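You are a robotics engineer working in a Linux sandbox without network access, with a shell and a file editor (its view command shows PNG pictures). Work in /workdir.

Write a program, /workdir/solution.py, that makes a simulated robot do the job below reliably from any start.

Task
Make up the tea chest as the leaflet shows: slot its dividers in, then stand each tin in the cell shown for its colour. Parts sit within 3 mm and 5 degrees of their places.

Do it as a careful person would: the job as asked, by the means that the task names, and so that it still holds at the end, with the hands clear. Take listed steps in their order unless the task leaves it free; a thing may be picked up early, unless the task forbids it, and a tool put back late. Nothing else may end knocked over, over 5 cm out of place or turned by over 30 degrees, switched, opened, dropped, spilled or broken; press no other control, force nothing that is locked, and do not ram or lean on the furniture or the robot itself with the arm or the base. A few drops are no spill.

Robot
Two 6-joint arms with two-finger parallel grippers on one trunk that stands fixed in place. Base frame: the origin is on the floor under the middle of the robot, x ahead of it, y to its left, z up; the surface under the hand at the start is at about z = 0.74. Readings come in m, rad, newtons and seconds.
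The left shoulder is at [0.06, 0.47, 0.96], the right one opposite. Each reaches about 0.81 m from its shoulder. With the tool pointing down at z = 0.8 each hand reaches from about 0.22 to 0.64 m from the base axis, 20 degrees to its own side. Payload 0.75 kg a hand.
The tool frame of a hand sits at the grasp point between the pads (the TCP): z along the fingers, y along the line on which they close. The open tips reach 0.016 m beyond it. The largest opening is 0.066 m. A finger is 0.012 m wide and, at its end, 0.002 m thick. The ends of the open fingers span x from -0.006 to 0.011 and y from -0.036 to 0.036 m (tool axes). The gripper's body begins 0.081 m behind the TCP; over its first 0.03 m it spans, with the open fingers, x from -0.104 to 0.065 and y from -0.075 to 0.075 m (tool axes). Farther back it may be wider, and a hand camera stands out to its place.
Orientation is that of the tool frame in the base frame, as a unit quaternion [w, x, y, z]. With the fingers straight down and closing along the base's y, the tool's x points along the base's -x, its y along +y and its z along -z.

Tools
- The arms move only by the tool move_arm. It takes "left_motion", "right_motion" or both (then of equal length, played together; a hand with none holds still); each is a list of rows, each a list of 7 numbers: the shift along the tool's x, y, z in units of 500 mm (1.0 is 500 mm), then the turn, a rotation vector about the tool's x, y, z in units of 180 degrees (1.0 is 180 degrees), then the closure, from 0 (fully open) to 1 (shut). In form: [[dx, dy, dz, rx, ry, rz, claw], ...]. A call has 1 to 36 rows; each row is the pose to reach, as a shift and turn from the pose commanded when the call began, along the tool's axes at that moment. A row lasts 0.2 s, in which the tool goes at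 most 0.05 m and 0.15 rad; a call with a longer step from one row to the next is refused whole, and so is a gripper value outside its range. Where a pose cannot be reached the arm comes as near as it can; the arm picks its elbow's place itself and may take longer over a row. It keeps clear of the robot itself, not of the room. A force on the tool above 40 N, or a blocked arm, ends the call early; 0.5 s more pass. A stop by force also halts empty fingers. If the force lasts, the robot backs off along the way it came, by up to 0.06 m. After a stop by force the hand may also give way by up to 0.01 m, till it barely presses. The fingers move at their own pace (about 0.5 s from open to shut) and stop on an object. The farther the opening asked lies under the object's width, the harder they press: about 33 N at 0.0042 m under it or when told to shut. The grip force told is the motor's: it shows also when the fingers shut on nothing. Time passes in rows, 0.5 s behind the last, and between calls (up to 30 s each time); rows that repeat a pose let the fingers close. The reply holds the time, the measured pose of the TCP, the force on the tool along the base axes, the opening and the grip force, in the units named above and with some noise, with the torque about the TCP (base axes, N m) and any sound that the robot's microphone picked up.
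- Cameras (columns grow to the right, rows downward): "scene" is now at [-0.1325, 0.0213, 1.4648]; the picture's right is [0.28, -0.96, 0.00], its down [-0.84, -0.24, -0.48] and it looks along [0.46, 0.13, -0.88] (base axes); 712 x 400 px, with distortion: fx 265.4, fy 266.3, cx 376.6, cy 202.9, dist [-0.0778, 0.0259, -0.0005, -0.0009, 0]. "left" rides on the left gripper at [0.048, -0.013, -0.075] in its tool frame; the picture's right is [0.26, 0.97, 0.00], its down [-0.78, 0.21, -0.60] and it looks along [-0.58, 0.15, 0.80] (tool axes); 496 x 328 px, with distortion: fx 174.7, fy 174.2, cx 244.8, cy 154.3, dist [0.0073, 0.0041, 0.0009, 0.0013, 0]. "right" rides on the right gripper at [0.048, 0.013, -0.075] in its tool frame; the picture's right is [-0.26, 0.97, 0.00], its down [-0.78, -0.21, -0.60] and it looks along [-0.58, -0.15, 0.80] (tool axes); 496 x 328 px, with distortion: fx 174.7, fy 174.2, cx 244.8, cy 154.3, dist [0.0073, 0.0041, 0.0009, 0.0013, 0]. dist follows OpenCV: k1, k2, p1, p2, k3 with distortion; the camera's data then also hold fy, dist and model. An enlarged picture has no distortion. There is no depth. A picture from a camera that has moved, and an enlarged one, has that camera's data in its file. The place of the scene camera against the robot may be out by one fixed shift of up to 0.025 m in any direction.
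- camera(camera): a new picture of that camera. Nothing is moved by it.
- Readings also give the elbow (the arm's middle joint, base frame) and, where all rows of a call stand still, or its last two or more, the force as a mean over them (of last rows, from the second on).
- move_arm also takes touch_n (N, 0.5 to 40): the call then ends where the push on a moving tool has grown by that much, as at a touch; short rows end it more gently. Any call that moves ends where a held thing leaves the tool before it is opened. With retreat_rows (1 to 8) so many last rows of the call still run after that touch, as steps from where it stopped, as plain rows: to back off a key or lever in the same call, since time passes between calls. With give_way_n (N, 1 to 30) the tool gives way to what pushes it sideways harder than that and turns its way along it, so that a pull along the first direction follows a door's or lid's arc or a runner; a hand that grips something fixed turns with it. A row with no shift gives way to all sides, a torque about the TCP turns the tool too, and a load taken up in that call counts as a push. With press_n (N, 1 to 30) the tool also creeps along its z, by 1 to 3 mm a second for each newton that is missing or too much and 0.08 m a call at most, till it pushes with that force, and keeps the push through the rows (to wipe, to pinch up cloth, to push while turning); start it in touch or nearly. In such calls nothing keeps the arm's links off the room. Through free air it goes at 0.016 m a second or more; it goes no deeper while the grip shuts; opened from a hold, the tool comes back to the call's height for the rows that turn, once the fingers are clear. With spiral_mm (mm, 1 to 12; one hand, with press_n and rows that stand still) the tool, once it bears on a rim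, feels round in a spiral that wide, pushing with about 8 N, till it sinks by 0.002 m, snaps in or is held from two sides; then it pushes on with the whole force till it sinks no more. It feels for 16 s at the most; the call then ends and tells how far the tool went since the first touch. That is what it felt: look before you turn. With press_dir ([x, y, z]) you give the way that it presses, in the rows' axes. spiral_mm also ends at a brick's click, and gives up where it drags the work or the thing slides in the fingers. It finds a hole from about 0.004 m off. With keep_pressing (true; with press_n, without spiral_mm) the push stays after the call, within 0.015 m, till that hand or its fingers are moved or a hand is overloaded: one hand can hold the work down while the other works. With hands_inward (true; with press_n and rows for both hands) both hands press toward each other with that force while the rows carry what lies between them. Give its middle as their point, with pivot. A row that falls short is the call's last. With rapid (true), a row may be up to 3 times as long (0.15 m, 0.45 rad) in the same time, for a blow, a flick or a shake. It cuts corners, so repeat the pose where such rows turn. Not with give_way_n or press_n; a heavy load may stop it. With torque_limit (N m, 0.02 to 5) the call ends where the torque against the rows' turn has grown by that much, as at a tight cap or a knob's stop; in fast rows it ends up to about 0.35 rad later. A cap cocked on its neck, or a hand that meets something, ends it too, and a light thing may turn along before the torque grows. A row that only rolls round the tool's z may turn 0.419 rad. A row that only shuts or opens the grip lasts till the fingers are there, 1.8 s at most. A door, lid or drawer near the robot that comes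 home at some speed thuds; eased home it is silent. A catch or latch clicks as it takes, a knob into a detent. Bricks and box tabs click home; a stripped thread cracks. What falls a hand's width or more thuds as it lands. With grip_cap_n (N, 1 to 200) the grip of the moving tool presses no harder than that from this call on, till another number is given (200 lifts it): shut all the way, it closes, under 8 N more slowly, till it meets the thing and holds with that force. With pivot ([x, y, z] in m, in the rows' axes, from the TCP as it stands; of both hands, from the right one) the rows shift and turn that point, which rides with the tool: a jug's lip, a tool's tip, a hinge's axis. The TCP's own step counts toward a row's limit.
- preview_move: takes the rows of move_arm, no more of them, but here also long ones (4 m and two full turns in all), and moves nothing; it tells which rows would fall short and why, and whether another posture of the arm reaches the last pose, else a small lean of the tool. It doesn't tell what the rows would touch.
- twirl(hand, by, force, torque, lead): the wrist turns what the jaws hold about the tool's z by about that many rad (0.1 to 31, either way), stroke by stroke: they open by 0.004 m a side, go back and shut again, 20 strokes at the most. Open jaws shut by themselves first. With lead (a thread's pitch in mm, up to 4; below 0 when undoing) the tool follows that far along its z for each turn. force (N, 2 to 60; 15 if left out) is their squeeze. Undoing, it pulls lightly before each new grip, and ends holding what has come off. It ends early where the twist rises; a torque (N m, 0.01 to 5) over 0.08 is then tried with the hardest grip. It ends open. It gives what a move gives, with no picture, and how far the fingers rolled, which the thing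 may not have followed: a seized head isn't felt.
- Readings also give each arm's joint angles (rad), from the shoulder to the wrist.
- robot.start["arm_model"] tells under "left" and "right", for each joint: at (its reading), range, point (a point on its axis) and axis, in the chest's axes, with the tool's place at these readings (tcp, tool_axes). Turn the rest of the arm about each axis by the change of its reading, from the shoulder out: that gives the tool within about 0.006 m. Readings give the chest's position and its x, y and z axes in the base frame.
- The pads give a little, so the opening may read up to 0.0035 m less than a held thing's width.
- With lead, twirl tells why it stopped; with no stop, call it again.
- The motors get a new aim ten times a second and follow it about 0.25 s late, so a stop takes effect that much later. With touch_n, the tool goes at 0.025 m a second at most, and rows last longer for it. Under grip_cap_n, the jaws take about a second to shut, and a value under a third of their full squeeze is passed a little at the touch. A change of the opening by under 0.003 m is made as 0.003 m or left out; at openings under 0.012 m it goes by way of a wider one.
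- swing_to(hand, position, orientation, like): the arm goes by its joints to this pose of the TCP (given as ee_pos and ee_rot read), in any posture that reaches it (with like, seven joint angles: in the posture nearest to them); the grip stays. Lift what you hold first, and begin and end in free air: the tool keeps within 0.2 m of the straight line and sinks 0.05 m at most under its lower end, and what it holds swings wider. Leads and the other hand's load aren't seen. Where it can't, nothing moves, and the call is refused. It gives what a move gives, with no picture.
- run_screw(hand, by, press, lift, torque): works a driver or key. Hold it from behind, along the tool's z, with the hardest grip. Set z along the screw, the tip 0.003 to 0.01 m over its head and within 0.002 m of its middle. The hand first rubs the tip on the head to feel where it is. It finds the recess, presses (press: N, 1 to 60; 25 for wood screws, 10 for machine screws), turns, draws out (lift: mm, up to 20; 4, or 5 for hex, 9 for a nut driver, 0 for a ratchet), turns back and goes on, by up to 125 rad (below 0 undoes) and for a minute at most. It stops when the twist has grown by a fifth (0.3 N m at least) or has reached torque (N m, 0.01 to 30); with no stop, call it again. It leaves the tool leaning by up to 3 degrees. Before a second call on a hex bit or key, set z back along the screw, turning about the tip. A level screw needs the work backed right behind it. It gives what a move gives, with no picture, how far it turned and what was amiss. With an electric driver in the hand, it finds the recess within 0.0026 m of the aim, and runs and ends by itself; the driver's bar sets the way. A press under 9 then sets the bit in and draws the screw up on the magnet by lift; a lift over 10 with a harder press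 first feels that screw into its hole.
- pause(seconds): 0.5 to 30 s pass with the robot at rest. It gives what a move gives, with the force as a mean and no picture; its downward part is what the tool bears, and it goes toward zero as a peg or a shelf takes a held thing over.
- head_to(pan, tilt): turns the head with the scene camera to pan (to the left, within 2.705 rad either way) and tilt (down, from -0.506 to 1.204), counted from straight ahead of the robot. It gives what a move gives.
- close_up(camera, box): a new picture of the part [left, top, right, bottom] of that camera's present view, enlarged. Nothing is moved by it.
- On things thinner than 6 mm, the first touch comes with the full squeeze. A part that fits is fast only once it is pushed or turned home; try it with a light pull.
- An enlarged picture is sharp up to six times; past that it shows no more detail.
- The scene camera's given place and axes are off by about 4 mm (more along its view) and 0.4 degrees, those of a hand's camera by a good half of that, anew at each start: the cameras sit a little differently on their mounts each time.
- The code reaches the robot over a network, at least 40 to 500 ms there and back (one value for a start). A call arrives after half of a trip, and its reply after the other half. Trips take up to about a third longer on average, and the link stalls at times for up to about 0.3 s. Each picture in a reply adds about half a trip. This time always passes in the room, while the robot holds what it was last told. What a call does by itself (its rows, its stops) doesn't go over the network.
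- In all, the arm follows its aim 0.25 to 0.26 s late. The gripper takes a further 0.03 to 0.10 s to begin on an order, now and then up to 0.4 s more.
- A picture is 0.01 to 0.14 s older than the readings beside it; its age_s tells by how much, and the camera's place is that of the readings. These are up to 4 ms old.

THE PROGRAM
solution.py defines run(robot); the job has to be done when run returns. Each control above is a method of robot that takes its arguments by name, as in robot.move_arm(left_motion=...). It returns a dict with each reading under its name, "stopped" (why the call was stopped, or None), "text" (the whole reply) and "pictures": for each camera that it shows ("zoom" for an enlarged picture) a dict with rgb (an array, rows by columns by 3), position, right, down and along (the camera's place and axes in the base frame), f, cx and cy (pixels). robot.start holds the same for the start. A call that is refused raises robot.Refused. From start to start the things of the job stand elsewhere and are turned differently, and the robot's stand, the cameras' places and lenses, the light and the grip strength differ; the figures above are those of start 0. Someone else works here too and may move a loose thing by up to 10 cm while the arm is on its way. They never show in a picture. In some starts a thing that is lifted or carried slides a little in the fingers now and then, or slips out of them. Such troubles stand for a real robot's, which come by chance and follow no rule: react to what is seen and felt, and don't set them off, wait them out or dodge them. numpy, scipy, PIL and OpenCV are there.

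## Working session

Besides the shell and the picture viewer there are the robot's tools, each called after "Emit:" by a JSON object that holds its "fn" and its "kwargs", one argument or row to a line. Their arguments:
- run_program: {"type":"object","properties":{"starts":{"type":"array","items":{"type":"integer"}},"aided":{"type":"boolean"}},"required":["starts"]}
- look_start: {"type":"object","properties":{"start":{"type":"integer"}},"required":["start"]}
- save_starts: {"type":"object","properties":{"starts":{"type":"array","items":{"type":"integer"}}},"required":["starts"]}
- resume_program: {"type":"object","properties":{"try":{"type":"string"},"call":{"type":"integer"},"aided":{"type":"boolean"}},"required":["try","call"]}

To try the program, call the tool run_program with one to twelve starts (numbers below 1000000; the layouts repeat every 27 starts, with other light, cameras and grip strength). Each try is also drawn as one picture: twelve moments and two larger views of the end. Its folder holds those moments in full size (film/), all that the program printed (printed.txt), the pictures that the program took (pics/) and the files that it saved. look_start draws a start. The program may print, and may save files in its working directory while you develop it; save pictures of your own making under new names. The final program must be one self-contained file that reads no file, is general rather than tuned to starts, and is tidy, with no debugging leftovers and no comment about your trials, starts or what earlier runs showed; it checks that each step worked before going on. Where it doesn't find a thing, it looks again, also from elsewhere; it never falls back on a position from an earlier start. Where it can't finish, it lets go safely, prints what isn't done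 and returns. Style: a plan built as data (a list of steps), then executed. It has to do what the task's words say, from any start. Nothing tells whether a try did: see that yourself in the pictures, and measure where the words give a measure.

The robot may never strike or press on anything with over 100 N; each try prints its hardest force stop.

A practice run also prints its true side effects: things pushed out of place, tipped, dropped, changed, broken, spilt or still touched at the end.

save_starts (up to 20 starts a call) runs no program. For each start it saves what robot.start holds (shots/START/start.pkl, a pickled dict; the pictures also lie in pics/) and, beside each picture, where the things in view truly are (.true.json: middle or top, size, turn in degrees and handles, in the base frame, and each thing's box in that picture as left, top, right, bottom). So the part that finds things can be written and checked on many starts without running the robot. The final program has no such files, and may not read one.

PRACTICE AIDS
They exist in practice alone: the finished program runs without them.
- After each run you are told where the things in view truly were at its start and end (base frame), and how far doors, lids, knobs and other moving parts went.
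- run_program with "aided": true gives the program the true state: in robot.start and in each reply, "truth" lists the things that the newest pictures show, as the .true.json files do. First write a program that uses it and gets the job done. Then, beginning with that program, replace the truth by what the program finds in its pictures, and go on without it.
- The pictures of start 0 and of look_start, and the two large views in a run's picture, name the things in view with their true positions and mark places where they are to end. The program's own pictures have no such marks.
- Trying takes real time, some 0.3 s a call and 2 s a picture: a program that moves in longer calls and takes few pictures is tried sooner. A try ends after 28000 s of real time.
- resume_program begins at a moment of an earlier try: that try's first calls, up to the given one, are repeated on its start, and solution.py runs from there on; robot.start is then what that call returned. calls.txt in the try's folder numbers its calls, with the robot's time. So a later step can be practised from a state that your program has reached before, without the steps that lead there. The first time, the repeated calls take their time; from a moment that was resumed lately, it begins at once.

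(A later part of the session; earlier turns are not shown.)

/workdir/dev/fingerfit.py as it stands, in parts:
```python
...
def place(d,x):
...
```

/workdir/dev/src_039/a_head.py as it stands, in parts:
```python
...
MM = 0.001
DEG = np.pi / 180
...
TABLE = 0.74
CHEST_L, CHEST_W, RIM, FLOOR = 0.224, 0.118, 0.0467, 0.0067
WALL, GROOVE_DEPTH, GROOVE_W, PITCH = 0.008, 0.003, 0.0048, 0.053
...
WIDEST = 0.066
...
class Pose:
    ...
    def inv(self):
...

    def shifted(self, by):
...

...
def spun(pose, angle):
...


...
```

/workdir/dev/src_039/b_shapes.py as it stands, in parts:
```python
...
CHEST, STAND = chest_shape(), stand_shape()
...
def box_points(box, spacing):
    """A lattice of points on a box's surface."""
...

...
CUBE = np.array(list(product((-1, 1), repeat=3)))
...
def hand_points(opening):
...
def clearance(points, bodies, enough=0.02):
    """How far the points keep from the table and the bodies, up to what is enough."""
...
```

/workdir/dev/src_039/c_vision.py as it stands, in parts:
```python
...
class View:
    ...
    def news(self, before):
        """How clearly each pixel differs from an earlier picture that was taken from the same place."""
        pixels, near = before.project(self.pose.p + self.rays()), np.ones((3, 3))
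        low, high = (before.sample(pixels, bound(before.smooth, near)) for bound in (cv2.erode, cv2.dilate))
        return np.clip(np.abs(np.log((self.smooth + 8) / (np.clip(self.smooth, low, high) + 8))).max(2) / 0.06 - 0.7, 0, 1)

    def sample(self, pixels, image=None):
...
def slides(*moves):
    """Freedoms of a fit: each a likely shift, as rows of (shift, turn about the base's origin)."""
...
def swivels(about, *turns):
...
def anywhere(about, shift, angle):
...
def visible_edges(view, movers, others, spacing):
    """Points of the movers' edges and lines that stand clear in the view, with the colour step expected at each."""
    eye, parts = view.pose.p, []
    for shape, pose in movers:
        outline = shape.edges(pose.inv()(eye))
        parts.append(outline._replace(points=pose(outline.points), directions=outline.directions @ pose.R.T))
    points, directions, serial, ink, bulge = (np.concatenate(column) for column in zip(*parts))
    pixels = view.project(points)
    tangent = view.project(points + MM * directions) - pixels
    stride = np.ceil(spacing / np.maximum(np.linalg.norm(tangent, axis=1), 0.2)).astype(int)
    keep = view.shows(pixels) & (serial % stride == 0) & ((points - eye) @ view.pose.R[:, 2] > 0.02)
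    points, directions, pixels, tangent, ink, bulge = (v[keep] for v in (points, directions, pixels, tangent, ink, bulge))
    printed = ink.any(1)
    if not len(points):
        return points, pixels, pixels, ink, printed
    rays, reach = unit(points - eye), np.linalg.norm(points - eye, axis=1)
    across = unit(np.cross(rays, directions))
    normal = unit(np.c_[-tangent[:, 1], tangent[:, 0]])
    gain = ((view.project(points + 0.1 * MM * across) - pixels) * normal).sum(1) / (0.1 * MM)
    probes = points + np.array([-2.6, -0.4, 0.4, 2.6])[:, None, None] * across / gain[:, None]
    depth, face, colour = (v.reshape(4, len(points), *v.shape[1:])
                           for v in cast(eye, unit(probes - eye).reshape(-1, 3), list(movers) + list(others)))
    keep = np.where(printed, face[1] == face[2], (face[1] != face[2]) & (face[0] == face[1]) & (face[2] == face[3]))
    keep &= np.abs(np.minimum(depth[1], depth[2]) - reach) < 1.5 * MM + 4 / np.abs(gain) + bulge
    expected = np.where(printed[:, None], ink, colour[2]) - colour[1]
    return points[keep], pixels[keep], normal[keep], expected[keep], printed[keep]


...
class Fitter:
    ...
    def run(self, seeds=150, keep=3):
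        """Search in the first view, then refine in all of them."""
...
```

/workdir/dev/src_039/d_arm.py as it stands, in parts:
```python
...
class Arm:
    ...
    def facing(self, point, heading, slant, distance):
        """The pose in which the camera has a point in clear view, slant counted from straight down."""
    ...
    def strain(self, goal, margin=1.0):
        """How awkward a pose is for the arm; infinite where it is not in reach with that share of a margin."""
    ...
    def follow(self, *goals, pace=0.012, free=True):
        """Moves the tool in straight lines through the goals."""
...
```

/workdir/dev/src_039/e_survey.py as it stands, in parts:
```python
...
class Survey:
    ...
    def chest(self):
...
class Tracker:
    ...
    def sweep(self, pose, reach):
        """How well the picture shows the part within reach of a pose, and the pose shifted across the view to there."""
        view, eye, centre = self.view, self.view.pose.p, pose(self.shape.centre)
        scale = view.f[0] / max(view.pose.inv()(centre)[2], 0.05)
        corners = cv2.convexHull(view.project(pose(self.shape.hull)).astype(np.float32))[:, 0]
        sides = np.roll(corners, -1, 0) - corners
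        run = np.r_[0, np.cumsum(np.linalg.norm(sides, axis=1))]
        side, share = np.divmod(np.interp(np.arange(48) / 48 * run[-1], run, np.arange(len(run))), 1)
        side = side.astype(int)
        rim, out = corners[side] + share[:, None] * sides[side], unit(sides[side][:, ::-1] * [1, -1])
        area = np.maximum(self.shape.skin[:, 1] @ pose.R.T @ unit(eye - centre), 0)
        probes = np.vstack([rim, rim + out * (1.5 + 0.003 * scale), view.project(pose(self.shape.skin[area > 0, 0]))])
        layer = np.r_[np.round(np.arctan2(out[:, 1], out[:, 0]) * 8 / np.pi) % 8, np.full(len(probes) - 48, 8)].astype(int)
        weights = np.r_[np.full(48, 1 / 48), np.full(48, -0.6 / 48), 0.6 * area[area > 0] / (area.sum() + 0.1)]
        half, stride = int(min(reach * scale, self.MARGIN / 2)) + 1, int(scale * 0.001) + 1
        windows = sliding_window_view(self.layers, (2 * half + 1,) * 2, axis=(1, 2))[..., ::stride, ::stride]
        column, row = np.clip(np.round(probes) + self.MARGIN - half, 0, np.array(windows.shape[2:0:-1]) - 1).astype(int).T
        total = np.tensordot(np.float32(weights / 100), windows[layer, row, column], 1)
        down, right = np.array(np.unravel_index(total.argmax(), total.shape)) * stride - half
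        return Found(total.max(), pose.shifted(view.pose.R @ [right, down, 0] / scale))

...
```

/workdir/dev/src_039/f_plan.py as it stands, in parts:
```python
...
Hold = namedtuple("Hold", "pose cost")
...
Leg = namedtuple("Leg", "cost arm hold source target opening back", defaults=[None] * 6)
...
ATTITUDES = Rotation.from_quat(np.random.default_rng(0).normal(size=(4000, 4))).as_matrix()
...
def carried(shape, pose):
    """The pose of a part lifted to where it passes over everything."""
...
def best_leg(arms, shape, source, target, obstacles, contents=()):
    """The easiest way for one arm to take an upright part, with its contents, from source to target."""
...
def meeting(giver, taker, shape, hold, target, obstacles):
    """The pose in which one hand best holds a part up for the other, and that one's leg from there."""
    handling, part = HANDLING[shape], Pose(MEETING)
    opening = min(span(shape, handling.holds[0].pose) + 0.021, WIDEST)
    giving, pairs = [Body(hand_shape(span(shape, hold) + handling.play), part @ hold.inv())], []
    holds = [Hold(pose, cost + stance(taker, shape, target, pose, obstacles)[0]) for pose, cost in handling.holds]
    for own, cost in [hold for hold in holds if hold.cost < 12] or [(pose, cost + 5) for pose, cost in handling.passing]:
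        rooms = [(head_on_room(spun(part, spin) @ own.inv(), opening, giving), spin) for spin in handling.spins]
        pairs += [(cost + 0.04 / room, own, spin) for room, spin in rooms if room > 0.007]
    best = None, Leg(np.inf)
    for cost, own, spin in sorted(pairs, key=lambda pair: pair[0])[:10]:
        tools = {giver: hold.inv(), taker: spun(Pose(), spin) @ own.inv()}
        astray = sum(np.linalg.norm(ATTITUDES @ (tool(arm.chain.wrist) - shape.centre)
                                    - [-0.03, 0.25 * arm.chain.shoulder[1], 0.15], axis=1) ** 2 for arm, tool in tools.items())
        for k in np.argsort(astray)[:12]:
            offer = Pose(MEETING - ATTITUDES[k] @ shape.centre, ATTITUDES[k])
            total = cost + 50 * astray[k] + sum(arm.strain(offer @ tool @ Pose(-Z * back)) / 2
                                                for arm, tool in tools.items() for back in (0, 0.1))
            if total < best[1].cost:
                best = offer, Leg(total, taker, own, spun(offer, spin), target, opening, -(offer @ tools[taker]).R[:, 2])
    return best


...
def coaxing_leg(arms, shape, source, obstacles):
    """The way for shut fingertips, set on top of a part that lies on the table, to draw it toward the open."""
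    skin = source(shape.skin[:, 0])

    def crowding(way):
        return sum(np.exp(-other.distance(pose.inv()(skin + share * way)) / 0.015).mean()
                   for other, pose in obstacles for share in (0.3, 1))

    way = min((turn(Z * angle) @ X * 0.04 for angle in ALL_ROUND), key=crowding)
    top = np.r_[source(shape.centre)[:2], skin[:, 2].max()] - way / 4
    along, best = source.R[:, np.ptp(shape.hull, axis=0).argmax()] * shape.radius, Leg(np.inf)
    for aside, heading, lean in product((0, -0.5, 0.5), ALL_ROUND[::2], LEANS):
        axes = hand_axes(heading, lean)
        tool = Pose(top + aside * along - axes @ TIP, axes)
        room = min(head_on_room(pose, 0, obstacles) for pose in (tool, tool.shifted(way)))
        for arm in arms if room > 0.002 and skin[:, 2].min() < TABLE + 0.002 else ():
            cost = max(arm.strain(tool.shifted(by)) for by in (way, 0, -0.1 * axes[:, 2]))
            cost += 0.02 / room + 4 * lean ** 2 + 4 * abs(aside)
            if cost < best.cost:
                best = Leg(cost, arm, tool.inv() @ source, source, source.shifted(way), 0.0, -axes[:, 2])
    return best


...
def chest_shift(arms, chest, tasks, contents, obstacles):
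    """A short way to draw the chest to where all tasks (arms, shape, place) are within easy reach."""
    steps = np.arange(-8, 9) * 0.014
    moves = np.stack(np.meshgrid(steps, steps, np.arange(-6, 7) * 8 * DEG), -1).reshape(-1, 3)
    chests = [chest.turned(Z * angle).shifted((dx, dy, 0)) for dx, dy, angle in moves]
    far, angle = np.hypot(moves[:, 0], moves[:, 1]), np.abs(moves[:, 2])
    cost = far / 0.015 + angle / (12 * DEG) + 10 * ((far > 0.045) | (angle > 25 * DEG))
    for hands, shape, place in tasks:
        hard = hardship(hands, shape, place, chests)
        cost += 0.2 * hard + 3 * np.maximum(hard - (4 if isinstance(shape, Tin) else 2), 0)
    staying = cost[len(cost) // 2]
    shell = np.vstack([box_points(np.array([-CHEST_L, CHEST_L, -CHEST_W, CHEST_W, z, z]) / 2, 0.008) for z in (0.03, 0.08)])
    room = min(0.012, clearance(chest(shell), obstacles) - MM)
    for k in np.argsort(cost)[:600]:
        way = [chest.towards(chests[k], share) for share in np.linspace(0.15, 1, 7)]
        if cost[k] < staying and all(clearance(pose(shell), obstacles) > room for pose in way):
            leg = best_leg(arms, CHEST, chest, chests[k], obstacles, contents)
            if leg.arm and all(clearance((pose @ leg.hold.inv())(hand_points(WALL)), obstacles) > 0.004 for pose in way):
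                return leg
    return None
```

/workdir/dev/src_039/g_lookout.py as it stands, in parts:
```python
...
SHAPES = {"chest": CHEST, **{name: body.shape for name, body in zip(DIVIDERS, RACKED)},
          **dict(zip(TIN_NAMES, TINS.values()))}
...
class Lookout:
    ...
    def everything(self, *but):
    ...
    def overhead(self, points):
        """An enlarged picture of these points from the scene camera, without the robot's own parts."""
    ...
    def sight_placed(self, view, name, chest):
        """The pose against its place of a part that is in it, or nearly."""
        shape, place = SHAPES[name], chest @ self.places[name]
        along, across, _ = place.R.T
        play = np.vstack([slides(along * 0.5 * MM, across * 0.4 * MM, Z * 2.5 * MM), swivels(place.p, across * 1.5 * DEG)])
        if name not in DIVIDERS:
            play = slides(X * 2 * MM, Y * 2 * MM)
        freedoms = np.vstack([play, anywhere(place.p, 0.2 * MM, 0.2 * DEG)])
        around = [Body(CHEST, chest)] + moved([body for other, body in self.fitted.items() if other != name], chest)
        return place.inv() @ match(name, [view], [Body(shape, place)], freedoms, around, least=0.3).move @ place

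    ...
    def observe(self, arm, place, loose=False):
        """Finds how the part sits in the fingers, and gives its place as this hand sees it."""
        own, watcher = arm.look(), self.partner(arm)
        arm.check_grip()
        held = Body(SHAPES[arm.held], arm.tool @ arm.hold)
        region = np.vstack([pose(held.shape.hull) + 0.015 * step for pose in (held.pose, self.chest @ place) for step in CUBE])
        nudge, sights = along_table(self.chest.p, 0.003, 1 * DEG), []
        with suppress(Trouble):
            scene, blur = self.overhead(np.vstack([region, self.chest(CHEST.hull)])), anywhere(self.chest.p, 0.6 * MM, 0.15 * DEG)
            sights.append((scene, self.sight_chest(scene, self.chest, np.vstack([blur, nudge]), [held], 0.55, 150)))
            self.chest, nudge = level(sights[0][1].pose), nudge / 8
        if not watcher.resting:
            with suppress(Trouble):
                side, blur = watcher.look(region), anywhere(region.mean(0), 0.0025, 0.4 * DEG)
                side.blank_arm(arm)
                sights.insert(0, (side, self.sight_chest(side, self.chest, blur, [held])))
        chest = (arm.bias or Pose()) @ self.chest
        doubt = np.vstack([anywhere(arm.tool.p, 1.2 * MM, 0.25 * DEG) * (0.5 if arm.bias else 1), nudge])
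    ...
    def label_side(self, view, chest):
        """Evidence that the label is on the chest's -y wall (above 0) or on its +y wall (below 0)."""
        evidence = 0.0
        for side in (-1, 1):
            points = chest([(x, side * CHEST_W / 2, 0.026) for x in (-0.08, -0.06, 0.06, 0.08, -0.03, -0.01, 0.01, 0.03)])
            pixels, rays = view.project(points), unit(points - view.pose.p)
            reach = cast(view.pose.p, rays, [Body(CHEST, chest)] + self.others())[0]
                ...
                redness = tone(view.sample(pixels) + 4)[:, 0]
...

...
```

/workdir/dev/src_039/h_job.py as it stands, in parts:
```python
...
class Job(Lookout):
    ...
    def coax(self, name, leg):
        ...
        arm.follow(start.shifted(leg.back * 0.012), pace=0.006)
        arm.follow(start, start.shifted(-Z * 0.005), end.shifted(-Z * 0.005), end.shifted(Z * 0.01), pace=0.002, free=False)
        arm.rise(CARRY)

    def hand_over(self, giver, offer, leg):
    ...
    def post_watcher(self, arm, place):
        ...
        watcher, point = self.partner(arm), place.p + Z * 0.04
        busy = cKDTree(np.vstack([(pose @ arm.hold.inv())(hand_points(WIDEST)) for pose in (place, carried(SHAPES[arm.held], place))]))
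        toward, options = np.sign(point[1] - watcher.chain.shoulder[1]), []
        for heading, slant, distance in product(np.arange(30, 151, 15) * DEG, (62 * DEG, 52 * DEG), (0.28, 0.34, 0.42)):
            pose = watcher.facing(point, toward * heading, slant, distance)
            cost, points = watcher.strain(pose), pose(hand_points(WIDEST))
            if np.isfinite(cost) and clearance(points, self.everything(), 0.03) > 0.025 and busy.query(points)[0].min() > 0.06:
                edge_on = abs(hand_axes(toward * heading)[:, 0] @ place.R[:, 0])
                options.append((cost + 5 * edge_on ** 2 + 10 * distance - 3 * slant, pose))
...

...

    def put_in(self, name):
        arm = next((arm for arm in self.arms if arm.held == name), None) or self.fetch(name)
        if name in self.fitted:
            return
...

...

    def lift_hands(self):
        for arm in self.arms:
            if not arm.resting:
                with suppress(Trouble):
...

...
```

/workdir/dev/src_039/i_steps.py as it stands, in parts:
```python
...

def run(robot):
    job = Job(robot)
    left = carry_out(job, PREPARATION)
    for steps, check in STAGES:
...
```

```bash
cd /workdir && cat > /tmp/tidy.py <<'EOF'
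import sys; sys.path.insert(0,'dev'); from ed import *
sub(C,'''        return np.clip(np.abs(np.log((self.smooth + 8) / (np.clip(self.smooth, low, high) + 8))).max(2) / 0.06 - 0.7, 0, 1)
''','''        change = np.abs(np.log((self.smooth + 8) / (np.clip(self.smooth, low, high) + 8))).max(2)
        return np.clip(change / 0.06 - 0.7, 0, 1)
''')
sub(C,'''    points, directions, pixels, tangent, ink, bulge = (v[keep] for v in (points, directions, pixels, tangent, ink, bulge))
''','''    points, directions, pixels, tangent, ink, bulge = (
        column[keep] for column in (points, directions, pixels, tangent, ink, bulge))
''')
sub(E,'''        layer = np.r_[np.round(np.arctan2(out[:, 1], out[:, 0]) * 8 / np.pi) % 8, np.full(len(probes) - 48, 8)].astype(int)
''','''        slopes = np.round(np.arctan2(out[:, 1], out[:, 0]) * 8 / np.pi) % 8
        layer = np.r_[slopes, np.full(len(probes) - 48, 8)].astype(int)
''')
sub(E,'''        column, row = np.clip(np.round(probes) + self.MARGIN - half, 0, np.array(windows.shape[2:0:-1]) - 1).astype(int).T
''','''        last = np.array(windows.shape[2:0:-1]) - 1
        column, row = np.clip(np.round(probes) + self.MARGIN - half, 0, last).astype(int).T
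''')
sub(P,'''    for own, cost in [hold for hold in holds if hold.cost < 12] or [(pose, cost + 5) for pose, cost in handling.passing]:
''','''    holds = [hold for hold in holds if hold.cost < 12] or [Hold(pose, cost + 5) for pose, cost in handling.passing]
    for own, cost in holds:
''')
sub(P,'''        astray = sum(np.linalg.norm(ATTITUDES @ (tool(arm.chain.wrist) - shape.centre)
                                    - [-0.03, 0.25 * arm.chain.shoulder[1], 0.15], axis=1) ** 2 for arm, tool in tools.items())
''','''        astray = sum(np.linalg.norm(ATTITUDES @ (tool(arm.chain.wrist) - shape.centre)
                                    - [-0.03, 0.25 * arm.chain.shoulder[1], 0.15], axis=1) ** 2
                     for arm, tool in tools.items())
''')
sub(P,'''                best = offer, Leg(total, taker, own, spun(offer, spin), target, opening, -(offer @ tools[taker]).R[:, 2])
''','''                back = -(offer @ tools[taker]).R[:, 2]
                best = offer, Leg(total, taker, own, spun(offer, spin), target, opening, back)
''')
sub(P,'''    shell = np.vstack([box_points(np.array([-CHEST_L, CHEST_L, -CHEST_W, CHEST_W, z, z]) / 2, 0.008) for z in (0.03, 0.08)])
''','''    shell = np.vstack([box_points(np.array([-CHEST_L, CHEST_L, -CHEST_W, CHEST_W, z, z]) / 2, 0.008)
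                       for z in (0.03, 0.08)])
''')
sub(P,'''            leg = best_leg(arms, CHEST, chest, chests[k], obstacles, contents)
            if leg.arm and all(clearance((pose @ leg.hold.inv())(hand_points(WALL)), obstacles) > 0.004 for pose in way):
''','''            leg, hand = best_leg(arms, CHEST, chest, chests[k], obstacles, contents), hand_points(WALL)
            if leg.arm and all(clearance((pose @ leg.hold.inv())(hand), obstacles) > 0.004 for pose in way):
''')
sub(P,'''    skin = source(shape.skin[:, 0])

    def crowding''','''    skin = source(shape.skin[:, 0])
    if skin[:, 2].min() > TABLE + 0.002:
        return Leg(np.inf)

    def crowding''')
sub(P,'''        for arm in arms if room > 0.002 and skin[:, 2].min() < TABLE + 0.002 else ():''','''        for arm in arms if room > 0.002 else ():''')
sub(G,'''        play = np.vstack([slides(along * 0.5 * MM, across * 0.4 * MM, Z * 2.5 * MM), swivels(place.p, across * 1.5 * DEG)])
''','''        play = np.vstack([slides(along * 0.5 * MM, across * 0.4 * MM, Z * 2.5 * MM),
                          swivels(place.p, across * 1.5 * DEG)])
''')
sub(G,'''        region = np.vstack([pose(held.shape.hull) + 0.015 * step for pose in (held.pose, self.chest @ place) for step in CUBE])
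''','''        region = np.vstack([pose(held.shape.hull) + 0.015 * step
                            for pose in (held.pose, self.chest @ place) for step in CUBE])
''')
sub(G,'''            scene, blur = self.overhead(np.vstack([region, self.chest(CHEST.hull)])), anywhere(self.chest.p, 0.6 * MM, 0.15 * DEG)
''','''            scene = self.overhead(np.vstack([region, self.chest(CHEST.hull)]))
            blur = anywhere(self.chest.p, 0.6 * MM, 0.15 * DEG)
''')
sub(G,'''            points = chest([(x, side * CHEST_W / 2, 0.026) for x in (-0.08, -0.06, 0.06, 0.08, -0.03, -0.01, 0.01, 0.03)])
''','''            spots = (-0.08, -0.06, 0.06, 0.08, -0.03, -0.01, 0.01, 0.03)
            points = chest([(x, side * CHEST_W / 2, 0.026) for x in spots])
''')
sub(H,'''        arm.follow(start, start.shifted(-Z * 0.005), end.shifted(-Z * 0.005), end.shifted(Z * 0.01), pace=0.002, free=False)
''','''        arm.follow(start, start.shifted(-Z * 0.005), end.shifted(-Z * 0.005), end.shifted(Z * 0.01),
                   pace=0.002, free=False)
''')
sub(H,'''        busy = cKDTree(np.vstack([(pose @ arm.hold.inv())(hand_points(WIDEST)) for pose in (place, carried(SHAPES[arm.held], place))]))
        toward, options = np.sign(point[1] - watcher.chain.shoulder[1]), []
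        for heading, slant, distance in product(np.arange(30, 151, 15) * DEG, (62 * DEG, 52 * DEG), (0.28, 0.34, 0.42)):
            pose = watcher.facing(point, toward * heading, slant, distance)
            cost, points = watcher.strain(pose), pose(hand_points(WIDEST))
            if np.isfinite(cost) and clearance(points, self.everything(), 0.03) > 0.025 and busy.query(points)[0].min() > 0.06:
''','''        hand, obstacles = hand_points(WIDEST), self.everything()
        busy = cKDTree(np.vstack([(pose @ arm.hold.inv())(hand) for pose in (place, carried(SHAPES[arm.held], place))]))
        toward, options = np.sign(point[1] - watcher.chain.shoulder[1]), []
        for heading, slant, distance in product(np.arange(30, 151, 15) * DEG, (62 * DEG, 52 * DEG), (0.28, 0.34, 0.42)):
            pose = watcher.facing(point, toward * heading, slant, distance)
            cost, points = watcher.strain(pose), pose(hand)
            if np.isfinite(cost) and clearance(points, obstacles, 0.03) > 0.025 and busy.query(points)[0].min() > 0.06:
''')
sub(H,'''    def put_in(self, name):
''','''    def put_in(self, name):
        """Brings a part into its place in the chest and checks that it sits there."""
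''')
sub(H,'''    def lift_hands(self):
''','''    def lift_hands(self):
        """Raises the hands over everything, without a part that is down in its place already."""
''')
sub(I,'''def run(robot):
''','''def run(robot):
    """Makes up the tea chest, and prints what could not be done."""
''')
EOF
python /tmp/tidy.py && awk 'length>120{print FILENAME": "FNR": "length}' src/*.py; cat src/g_lookout.py
```

```text
# ---------------------------------------------------------------- keeping track of the table

WORK_AREA = box_points(np.array([0.17, 0.72, -0.55, 0.55, TABLE, TABLE + TIN_H]), 1)
WHOLE_TABLE = box_points(np.array([0.17, 0.8, -0.8, 0.8, TABLE, TABLE + TIN_H]), 1)
LEAFLET_AREA = box_points(np.array([0.58, 0.85, -0.42, 0.52, TABLE, TABLE + 0.28]), 1)
DIVIDERS = ("long divider", "first short divider", "second short divider", "third short divider")
TIN_NAMES = [colour + " tin" for colour in TINS]
DIVIDER_PLACES = [Pose(Z * FLOOR)] + [Pose((x, 0, FLOOR), turn(Z * np.pi / 2)) for x in (-PITCH, 0, PITCH)]
SLOTS = {name: body.pose for name, body in zip(DIVIDERS, RACKED)}
SHAPES = {"chest": CHEST, **{name: body.shape for name, body in zip(DIVIDERS, RACKED)},
          **dict(zip(TIN_NAMES, TINS.values()))}

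# A pose as one picture shows it, with the doubt that is left of it.
Sight = namedtuple("Sight", "pose doubt")


def level(pose, height=0.0):
    return on_table(pose.p[0], pose.p[1], pose.yaw, height)


def squared(shape, hold):
    """A part's pose in the tool frame, brought square between the pads."""
    across = hold.R[:, np.abs(hold.R[1]).argmax()]
    hold = hold.turned(np.cross(across, Y) * np.sign(across[1]), PAD)
    return hold.shifted(-Y * hold(shape.centre)[1])


def seated(shape, local, slack=0.0):
    """Whether a part is well within its tolerance, given its pose against its place."""
    askew = 0 if isinstance(shape, Tin) else wrap(local.yaw, np.pi)
    off = np.linalg.norm(local(shape.centre) - shape.centre)
    return off < 2.4 * MM + slack and max(abs(askew), local.tilt) < 4 * DEG


def begun(shape, local):
    """Whether a part is well on its way in, given its pose against its place."""
    askew = 0 if isinstance(shape, Tin) else wrap(local.yaw, np.pi)
    return np.hypot(*local.p[:2]) < 0.007 and local.p[2] < 0.028 and max(abs(askew), local.tilt) < 9 * DEG


def match(name, views, movers, freedoms, others=(), riders=(), least=0.42, fewest=20):
    """The fit of these bodies to the pictures; trouble if they don't show there."""
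    fit = Fitter(views, movers, freedoms, others, riders).run()
    if fit.score < least or fit.count < fewest:
        raise Trouble(f"the {name} is not where it was expected")
    return fit


class Lookout:
    """What stands where, as the cameras have shown it."""

    def __init__(self, robot):
        self.robot = robot
        self.arms = [Arm(robot, "left"), Arm(robot, "right")]
        self.mend, self.wide, self.latest, self.close_view, self.chest = Pose(), None, None, None, None
        self.loose, self.fitted, self.places = {}, {}, dict(zip(DIVIDERS, DIVIDER_PLACES))
        self.before, self.misses, self.reasons = {}, Counter(), {}

    def inside(self, chest, kind=object):
        return [Body(shape, chest @ pose) for shape, pose in self.fitted.values() if isinstance(shape, kind)]

    def others(self, *but):
        return [body for name, body in self.loose.items() if name not in but] + [PLATE]

    def everything(self, *but):
        return self.others(*but) + [Body(CHEST, self.chest)] + self.inside(self.chest)

    def partner(self, arm):
        return self.arms[1 - self.arms.index(arm)]

    def missing(self):
        """The parts that are neither in their places nor in a hand."""
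        return [name for name in self.places if name not in [*self.fitted, *(arm.held for arm in self.arms)]]

    def racked(self):
        """The dividers that are taken to be in their stand."""
        stand = self.loose["stand"].pose
        return [name for name in DIVIDERS
                if name in self.loose and self.loose[name].pose.gap(stand @ SLOTS[name])[0] < 0.012]

    # ------------------------------------------------------------ the scene camera

    def overhead(self, points):
        """An enlarged picture of these points from the scene camera, without the robot's own parts."""
        box = self.wide.box(self.mend.inv()(points))
        view = View(self.robot.close_up(camera="scene", box=box)["pictures"]["zoom"], self.mend)
        view.blank(box_points(np.array([0, 0.18, -0.6, 0.6, 0.83, 0.835]), 1))
        for arm in self.arms:
            if not arm.resting:
                view.blank_arm(arm)
        return view

    def clear_view(self):
        for arm in self.arms:
            arm.park()
        if self.wide is None:
            self.robot.head_to(pan=0.0, tilt=0.9)
            self.wide = View(self.robot.camera(camera="scene")["pictures"]["scene"])
        self.latest = Survey(self.overhead(WORK_AREA))
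        return self.latest

    def sight_chest(self, view, chest, freedoms, others=(), least=0.45, fewest=20):
        movers, riders = [Body(CHEST, chest)] + self.inside(chest, Blocks), self.inside(chest, Tin)
        fit = match("chest", [view], movers, freedoms, [*others, *self.others()], riders, least, fewest)
        return Sight(fit.move @ chest, fit.narrow(freedoms))

    def find_chest(self, survey):
        """The chest as the scene camera sees it, turned the way that it was last known to be."""
        found, eye = survey.chest().pose, survey.view.pose.p
        if self.chest is not None and abs(wrap(found.yaw - self.chest.yaw)) > np.pi / 2:
            found = spun(found, np.pi)
        for pose in (found,) if self.chest is None else (found, self.chest):
            ray = unit(pose.p - eye) * (0.02 if self.chest is None else MM)
            rough = np.vstack([anywhere(pose.p, 0.002, 0.2 * DEG), along_table(pose.p, 0.005, 2 * DEG), slides(ray)])
            fine = np.vstack([anywhere(pose.p, 0.002, 0.3 * DEG), slides(ray / 3)])
            with suppress(Trouble):
                pose = self.sight_chest(survey.view, pose, rough).pose
                view = self.overhead(pose(CHEST.hull * 1.2))
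                pose = self.sight_chest(view, pose, fine, least=0.55).pose
                view.pose, self.close_view = level(pose) @ pose.inv() @ view.pose, view
                return pose
        raise Trouble("the chest is not in view")

    def find_leaflet(self):
        survey = Survey(self.overhead(LEAFLET_AREA))
        found = survey.leaflet()
        if found.score > 0.3:
            self.loose["leaflet"] = Body(LEAFLET, found.pose)
        return survey

    def find_stand(self, survey):
        """Finds the stand with the dividers that are still in it, near where it last stood."""
        names, yaws, allowed = DIVIDERS, np.arange(0, 360, 4) * DEG, True
        if "stand" in self.loose:
            names, last = self.racked(), self.loose["stand"].pose
            yaws, allowed = last.yaw + np.arange(-40, 41, 4) * DEG, np.linalg.norm(GRID - last.p, axis=2) < 0.14
        racked = {name: Body(SHAPES[name], SLOTS[name]) for name in names}
        found = survey.stand(racked.values(), yaws, allowed)
        if found.score > 0.3:
            self.loose["stand"] = Body(STAND, found.pose)
        if "stand" not in self.loose:
            raise Trouble("the dividers are not in view")
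        self.loose.update(zip(racked, moved(racked.values(), self.loose["stand"].pose)))

    def find_tins(self, survey):
        leaflet = self.loose["leaflet"].pose
        allowed = LEAFLET.distance(leaflet.inv()(GRID.reshape(-1, 3))).reshape(GRID.shape[:2]) > 0.018
        for name in set(self.missing()) - set(DIVIDERS):
            shape, tracker = SHAPES[name], Tracker(survey, SHAPES[name])
            colour, pose = survey.tin(shape.shade, allowed)
            score, pose = tracker.sweep(pose, 0.035)
            if name in self.loose and tracker.sweep(self.loose[name].pose, 0.003).score > score - 0.05 or colour < 0.15:
                continue
            pose, sunk = tracker.lowered(pose, 0), tracker.lowered(pose, FLOOR)
            cell = min(self.chest(CELLS), key=lambda cell: np.linalg.norm(cell - sunk.p)) + Z * FLOOR
            self.loose[name] = Body(shape, Pose(cell) if np.linalg.norm(cell - sunk.p) < PITCH / 2 else pose)

    def survey(self):
        """Finds the chest and, roughly, everything that is not in it yet."""
        survey = self.clear_view()
        self.chest = level(self.find_chest(survey))
        self.find_leaflet()
        self.find_tins(survey)
        survey.view.blank(self.chest(CHEST.hull))
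        self.find_stand(survey)

    def read_leaflet(self):
        self.clear_view()
        survey = self.find_leaflet()
        if "leaflet" not in self.loose:
            raise Trouble("the leaflet is not in view")
        layout, miss = survey.layout(self.loose["leaflet"].pose)
        if miss > 0.55:
            raise Trouble("the leaflet cannot be read")
        self.places.update({colour + " tin": Pose(cell + Z * FLOOR) for colour, cell in zip(layout, CELLS)})

    # ------------------------------------------------------------ parts that are not held

    def sight_stand(self, view, blur):
        group = ["stand"] + self.racked()
        freedoms = np.vstack([blur, along_table(self.loose["stand"].pose.p, 0.005, 2 * DEG)])
        move = match("stand", [view], [self.loose[name] for name in group], freedoms, self.everything(*group)).move
        self.loose.update(zip(group, moved([self.loose[name] for name in group], move)))

    def sight_loose(self, view, name, blur, least, hands=()):
        """Mends a loose part's pose by a picture; blur is the doubt about the camera's pose."""
        shape, pose = self.loose[name]
        along, across, _ = pose.R.T
        play = slides(X * 0.005, Y * 0.005)
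        if name in DIVIDERS:
            play = np.vstack([slides(along * 2 * MM, across * 0.4 * MM),
                              swivels(pose.p, along * 1.5 * DEG, Z * 0.4 * DEG)])
        if pose.tilt > 3 * DEG or pose.p[2] > TABLE + FLOOR + 0.005:
            flat = pose(shape.hull)[:, 2].min() < TABLE + MM and np.abs(pose.R[2]).max() > np.cos(3 * DEG)
            play = (along_table if flat else anywhere)(pose(shape.centre), 2 * MM, 2 * DEG)
        around = [*self.everything(name), *hands]
        fit = match(name, [view], [Body(shape, pose)], np.vstack([blur, play]), around, least=least)
        self.loose[name] = Body(shape, fit.move @ pose)
        return self.loose[name].pose

    def pinpoint(self, name):
        """Makes sure by an enlarged picture that a part stands where it is taken to."""
        shape, pose = self.loose[name]
        blur = anywhere(pose.p, MM, 0.2 * DEG)
        view = self.overhead(pose(shape.centre) + CUBE * (0.105 if name in DIVIDERS else 0.035))
        if name in self.racked():
            self.sight_stand(view, blur)
        self.sight_loose(view, name, blur, 0.48)

    def sight_placed(self, view, name, chest):
        """The pose against its place of a part that is in it, or nearly."""
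        shape, place = SHAPES[name], chest @ self.places[name]
        along, across, _ = place.R.T
        play = np.vstack([slides(along * 0.5 * MM, across * 0.4 * MM, Z * 2.5 * MM),
                          swivels(place.p, across * 1.5 * DEG)])
        if name not in DIVIDERS:
            play = slides(X * 2 * MM, Y * 2 * MM)
        freedoms = np.vstack([play, anywhere(place.p, 0.2 * MM, 0.2 * DEG)])
        around = [Body(CHEST, chest)] + moved([body for other, body in self.fitted.items() if other != name], chest)
        return place.inv() @ match(name, [view], [Body(shape, place)], freedoms, around, least=0.3).move @ place

    def review(self, name):
        """Books a part that the last survey shows in its place as fitted or, if it is not quite home, as loose."""
        shape, place = SHAPES[name], self.chest @ self.places[name]
        if self.fitted.pop(name, None):
            self.loose[name] = Body(shape, place)
        if name not in DIVIDERS and (self.latest.lid_colour(place) != shape.shade or
                                     right_way_round([self.close_view], place, []) < 0):
            raise Trouble(f"the {name} does not stand in its cell")
        local = self.sight_placed(self.close_view, name, self.chest)
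        self.loose[name] = Body(shape, place @ local)
        if seated(shape, local):
            self.fitted[name] = Body(self.loose.pop(name).shape, self.places[name])

    def inspect(self, names):
        """Looks these parts over with the hands clear."""
        self.survey()
        for name in names:
            with suppress(Trouble):
                self.review(name)

    def locate(self, name):
        """Makes sure where a part is: where it was last seen, in its place, in its slot or elsewhere."""
        shape, place, trusted = SHAPES[name], self.chest @ self.places[name], self.misses[name] % 3 < 2
        self.before.setdefault(name, self.latest.view)
        if trusted and name in self.loose and not begun(shape, place.inv() @ self.loose[name].pose):
            with suppress(Trouble):
                return self.pinpoint(name)
        with suppress(Trouble):
            return self.review(name)
        if trusted and name in DIVIDERS:
            self.loose[name] = Body(shape, self.loose["stand"].pose @ SLOTS[name])
            with suppress(Trouble):
                return self.pinpoint(name)
        self.loose.pop(name, None)
        self.search(name)

    def go(self, arm, goal):
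        """Brings one arm to a pose over the table, the other one being out of the way."""
        self.partner(arm).park()
        arm.bias = None
        points, leaflet = hand_points(WIDEST), self.loose["leaflet"]
        if any(clearance(pose(points), [leaflet]) < 0.004 for pose in arm.route(goal)[:-1]):
            for end in (arm.tool, goal):
                arm.travel(arm.within_reach(end.shifted(leaflet.pose.R[:, 1] * -0.07)))
        arm.travel(goal)

    def look_from(self, arm, pose):
        arm.claw = 1.0 if arm.held else 0.0
        self.go(arm, pose)
        return arm.look()

    def trackers(self, name):
        """Looks for a part from one place after another."""
        shape, known = SHAPES[name], self.everything()
        yield Tracker(self.clear_view(), shape, known, self.before[name])
        for arm in self.arms:
            for pose in list(self.viewpoints(arm, np.array([0.35, arm.chain.shoulder[1] / 2, TABLE + 0.15])))[:2]:
                yield Tracker(Survey(self.look_from(arm, pose)), shape, known)
        self.clear_view()
        yield Tracker(Survey(self.overhead(WHOLE_TABLE)), shape, known)

    def search(self, name):
        """Finds a part however it lies, by its colour and by what has changed on the table."""
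        for tracker in self.trackers(name):
            for point in tracker.patches():
                with suppress(Trouble):
                    return self.examine(name, point)
        raise Trouble(f"the {name} is nowhere in view")

    def examine(self, name, point):
        """Works out how a part lies near a point, from the scene camera and the hands'."""
        shape, known = SHAPES[name], self.everything()
        arms = sorted(self.arms, key=lambda arm: np.linalg.norm(arm.chain.shoulder - point))
        posts = [(arm, pose) for arm in arms for pose in self.viewpoints(arm, point + Z * 0.02)]
        near = [Tracker(Survey(self.look_from(*post)), shape, known) for post in posts[:3]]
        self.clear_view()
        region, poses = point + CUBE * (shape.radius + 0.05), None
        for _ in range(2):
            survey = Survey(self.overhead(region), self.latest.white)
            trackers = [Tracker(survey, shape, known, self.before[name])] + near
            score, pose = resting_pose(trackers, poses or likely_poses(trackers, point), known)
            region, poses = np.vstack([pose(shape.hull) + 0.015 * step for step in CUBE]), [pose]
        if score < 0.55 or name not in DIVIDERS and survey.tin_colour(pose(shape.skin[:, 0])) != shape.shade:
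            raise Trouble(f"the {name} is not there")
        self.loose[name] = Body(shape, pose)

    # ------------------------------------------------------------ the part in the fingers

    def sight_held(self, arm, own, outer, shared, around, loose):
        """Sets how the part sits in the fingers; gives the twist that mends what the outer views were aligned by.

        Outer are views from elsewhere, each with the doubt about its pose; shared is a doubt that they all have.
        A loose part may have slid or swung in the fingers since it was last seen.
        """
        shape, pad, (x, y, z) = SHAPES[arm.held], arm.tool(PAD), arm.tool.R.T
        slide, swing = (3 * MM, 4 * DEG) if loose else (MM, 2 * DEG)
        play = np.vstack([slides(x * slide, y * 0.5 * MM, z * slide),
                          swivels(pad, x * 0.4 * DEG, y * swing, z * 0.25 * DEG)])
        views = [view for view, _ in outer] + [own]
        blocks = [shared, play] + [doubt for _, doubt in outer] + [slides(*np.eye(3) * 0.3 * MM)]
        common, freedoms, *sways = apart(blocks)
        sways = [sway - common for sway in sways[:-1]] + sways[-1:]
        order = -1 if isinstance(shape, Tin) else 1
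        poses, fits = [], []
        for angle, drop in product((0, -10 * DEG, 10 * DEG), (0, 0.014, 0.007)):
            poses.append(arm.tool @ squared(shape, arm.hold.turned(Y * angle, PAD).shifted(-drop * arm.tool.R[2])))
            fits.append(Fitter(views[::order], [Body(shape, poses[-1])], freedoms, around, sways=sways[::order]).run())
            if fits[-1].score > (0.48 if loose else 0.36) or fits[0].count < 40:
                break
        best = likeliest(fits)
        if fits[best].score < 0.27:
            if fits[0].count < 40:
                return np.zeros(6)
            raise Trouble(f"the {arm.held} does not show in the fingers")
        arm.hold = arm.tool.inv() @ fits[best].move @ poses[best]
        return fits[best].amounts[:len(shared)] @ shared

    def check_hold(self, arm):
        """Finds how the part sits in the fingers, away from the chest."""
        own = arm.look()
        arm.check_grip()
        scene = self.overhead(arm.tool.p + CUBE * 0.105)
        doubt = anywhere(arm.tool.p, 1.5 * MM, 0.3 * DEG)
        self.sight_held(arm, own, [(scene, doubt)], 0 * doubt, self.everything(), True)

    def observe(self, arm, place, loose=False):
        """Finds how the part sits in the fingers, and gives its place as this hand sees it."""
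        own, watcher = arm.look(), self.partner(arm)
        arm.check_grip()
        held = Body(SHAPES[arm.held], arm.tool @ arm.hold)
        region = np.vstack([pose(held.shape.hull) + 0.015 * step
                            for pose in (held.pose, self.chest @ place) for step in CUBE])
        nudge, sights = along_table(self.chest.p, 0.003, 1 * DEG), []
        with suppress(Trouble):
            scene = self.overhead(np.vstack([region, self.chest(CHEST.hull)]))
            blur = anywhere(self.chest.p, 0.6 * MM, 0.15 * DEG)
            sights.append((scene, self.sight_chest(scene, self.chest, np.vstack([blur, nudge]), [held], 0.55, 150)))
            self.chest, nudge = level(sights[0][1].pose), nudge / 8
        if not watcher.resting:
            with suppress(Trouble):
                side, blur = watcher.look(region), anywhere(region.mean(0), 0.0025, 0.4 * DEG)
                side.blank_arm(arm)
                sights.insert(0, (side, self.sight_chest(side, self.chest, blur, [held])))
        chest = (arm.bias or Pose()) @ self.chest
        doubt = np.vstack([anywhere(arm.tool.p, 1.2 * MM, 0.25 * DEG) * (0.5 if arm.bias else 1), nudge])
        try:
            chest, doubt = self.sight_chest(own, chest, doubt, [held], 0.4)
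        except Trouble:
            if not sights:
                raise
        for view, sight in sights:
            view.pose = chest @ sight.pose.inv() @ view.pose
        shared = np.vstack([doubt, slides(X * 0.5 * MM, Y * 0.5 * MM, unit(chest.p - own.pose.p) * 1.2 * MM)])
        around = [Body(CHEST, chest)] + self.inside(chest) + self.others()
        outer = [(view, sight.doubt) for view, sight in sights]
        chest = twisted(chest, self.sight_held(arm, own, outer, shared, around, loose))
        arm.bias = chest @ self.chest.inv()
        return chest @ place

    # ------------------------------------------------------------ getting the hands' bearings

    def viewpoints(self, arm, point):
        """Poses from which a hand's camera has a point in clear view from different sides."""
        away, points = point - arm.chain.shoulder, hand_points(WIDEST)
        for swing, slant in ((-40, 35), (0, 12), (45, 35), (0, 48)):
            for extra in range(0, 40, 4):
                heading = np.arctan2(away[1], away[0]) + swing * DEG
                angle = (slant + extra) * DEG
                pose = arm.facing(point, heading, angle, 0.2 / np.cos(angle))
                if arm.strain(pose) < 3 and pose.p[0] > 0.16 and clearance(pose(points), self.others()) > 0.015:
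                    yield pose
                    break

    def label_side(self, view, chest):
        """Evidence that the label is on the chest's -y wall (above 0) or on its +y wall (below 0)."""
        evidence = 0.0
        for side in (-1, 1):
            spots = (-0.08, -0.06, 0.06, 0.08, -0.03, -0.01, 0.01, 0.03)
            points = chest([(x, side * CHEST_W / 2, 0.026) for x in spots])
            pixels, rays = view.project(points), unit(points - view.pose.p)
            reach = cast(view.pose.p, rays, [Body(CHEST, chest)] + self.others())[0]
            seen = view.shows(pixels) & (reach > np.linalg.norm(points - view.pose.p, axis=1) - 0.002)
            if -side * (rays @ chest.R[:, 1]).mean() > 0.2 and seen[:4].sum() > 1 and seen[4:].sum() > 2:
                redness = tone(view.sample(pixels) + 4)[:, 0]
                greener = np.median(redness[:4][seen[:4]]) - np.median(redness[4:][seen[4:]])
                evidence -= side * np.clip(greener / 0.12 - 1, -1, 1)
        return evidence

    def take_bearings(self):
        """Looks at the chest with all cameras, and works out their errors and those of the joints' readings."""
        self.chest, self.mend = None, Pose()
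        survey = self.clear_view()
        first = self.find_chest(survey)
        self.chest, sights = level(first), []
        evidence = self.label_side(survey.view, first)
        for arm in self.arms:
            for pose in list(self.viewpoints(arm, self.chest.p + Z * 0.03)):
                arm.travel(pose)
                view = arm.look()
                known = sum(sight[0] is arm for sight in sights)
                if not known:
                    arm.find_mount(view)
                roll = swivels(arm.tool.p, arm.tool.R[:, 2] * (1.5 if known else 5) * DEG)
                freedoms = np.vstack([anywhere(arm.tool.p, 0.004 if known else 0.01, 1.3 * DEG), roll])
                fit = Fitter([view], [Body(CHEST, self.chest)], freedoms).run(seeds=500, keep=6)
                if fit.score > 0.55 and fit.count > 100:
                    evidence += self.label_side(view, fit.move @ self.chest)
                    sights.append((arm, arm.q, arm.tool.inv() @ fit.move @ self.chest))
                    self.reconcile(first, sights)
            arm.park()
        if any(sum(sight[0] is arm for sight in sights) < 2 for arm in self.arms) or self.reconcile(first, sights) > 5:
            raise Trouble("the hands' cameras do not agree on where the chest is")
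        if abs(evidence) < 0.5:
            raise Trouble("the chest's label is not in view")
        self.mend = self.chest @ first.inv()
        self.chest = spun(self.chest, 0 if evidence > 0 else np.pi)
        if self.find_chest(self.clear_view()).gap(self.chest)[0] > 0.004:
            raise Trouble("the chest was moved while the cameras looked at it")

    def reconcile(self, first, sights):
        """Sets the joints' offsets and the chest's pose that suit all sights best; gives the worst miss."""
        likely = np.tile([0.01, 0.01, 0.01, 0.025, 0.025, 0.08], 2)

        def misses(x):
            chest, out = on_table(*x[12:]), []
            for arm, q, in_hand in sights:
                seen = arm.chain.forward(q + x[:12].reshape(2, 6)[self.arms.index(arm)])[0] @ in_hand
                out += [(seen.p - chest.p) / (0.6 * MM), turn_vector(seen.R @ chest.R.T) / (0.25 * DEG)]
            return np.r_[x[:12] / likely, (x[12:14] - first.p[:2]) / 0.015, wrap(x[14] - first.yaw) / (0.6 * DEG),
                         np.concatenate(out)]

        start = np.r_[self.arms[0].offsets, self.arms[1].offsets, self.chest.p[:2], self.chest.yaw]
        result = least_squares(misses, start, x_scale=0.01)
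        self.arms[0].offsets, self.arms[1].offsets = result.x[:12].reshape(2, 6)
        self.chest = on_table(*result.x[12:])
        return np.abs(result.fun[15:]).max()
```

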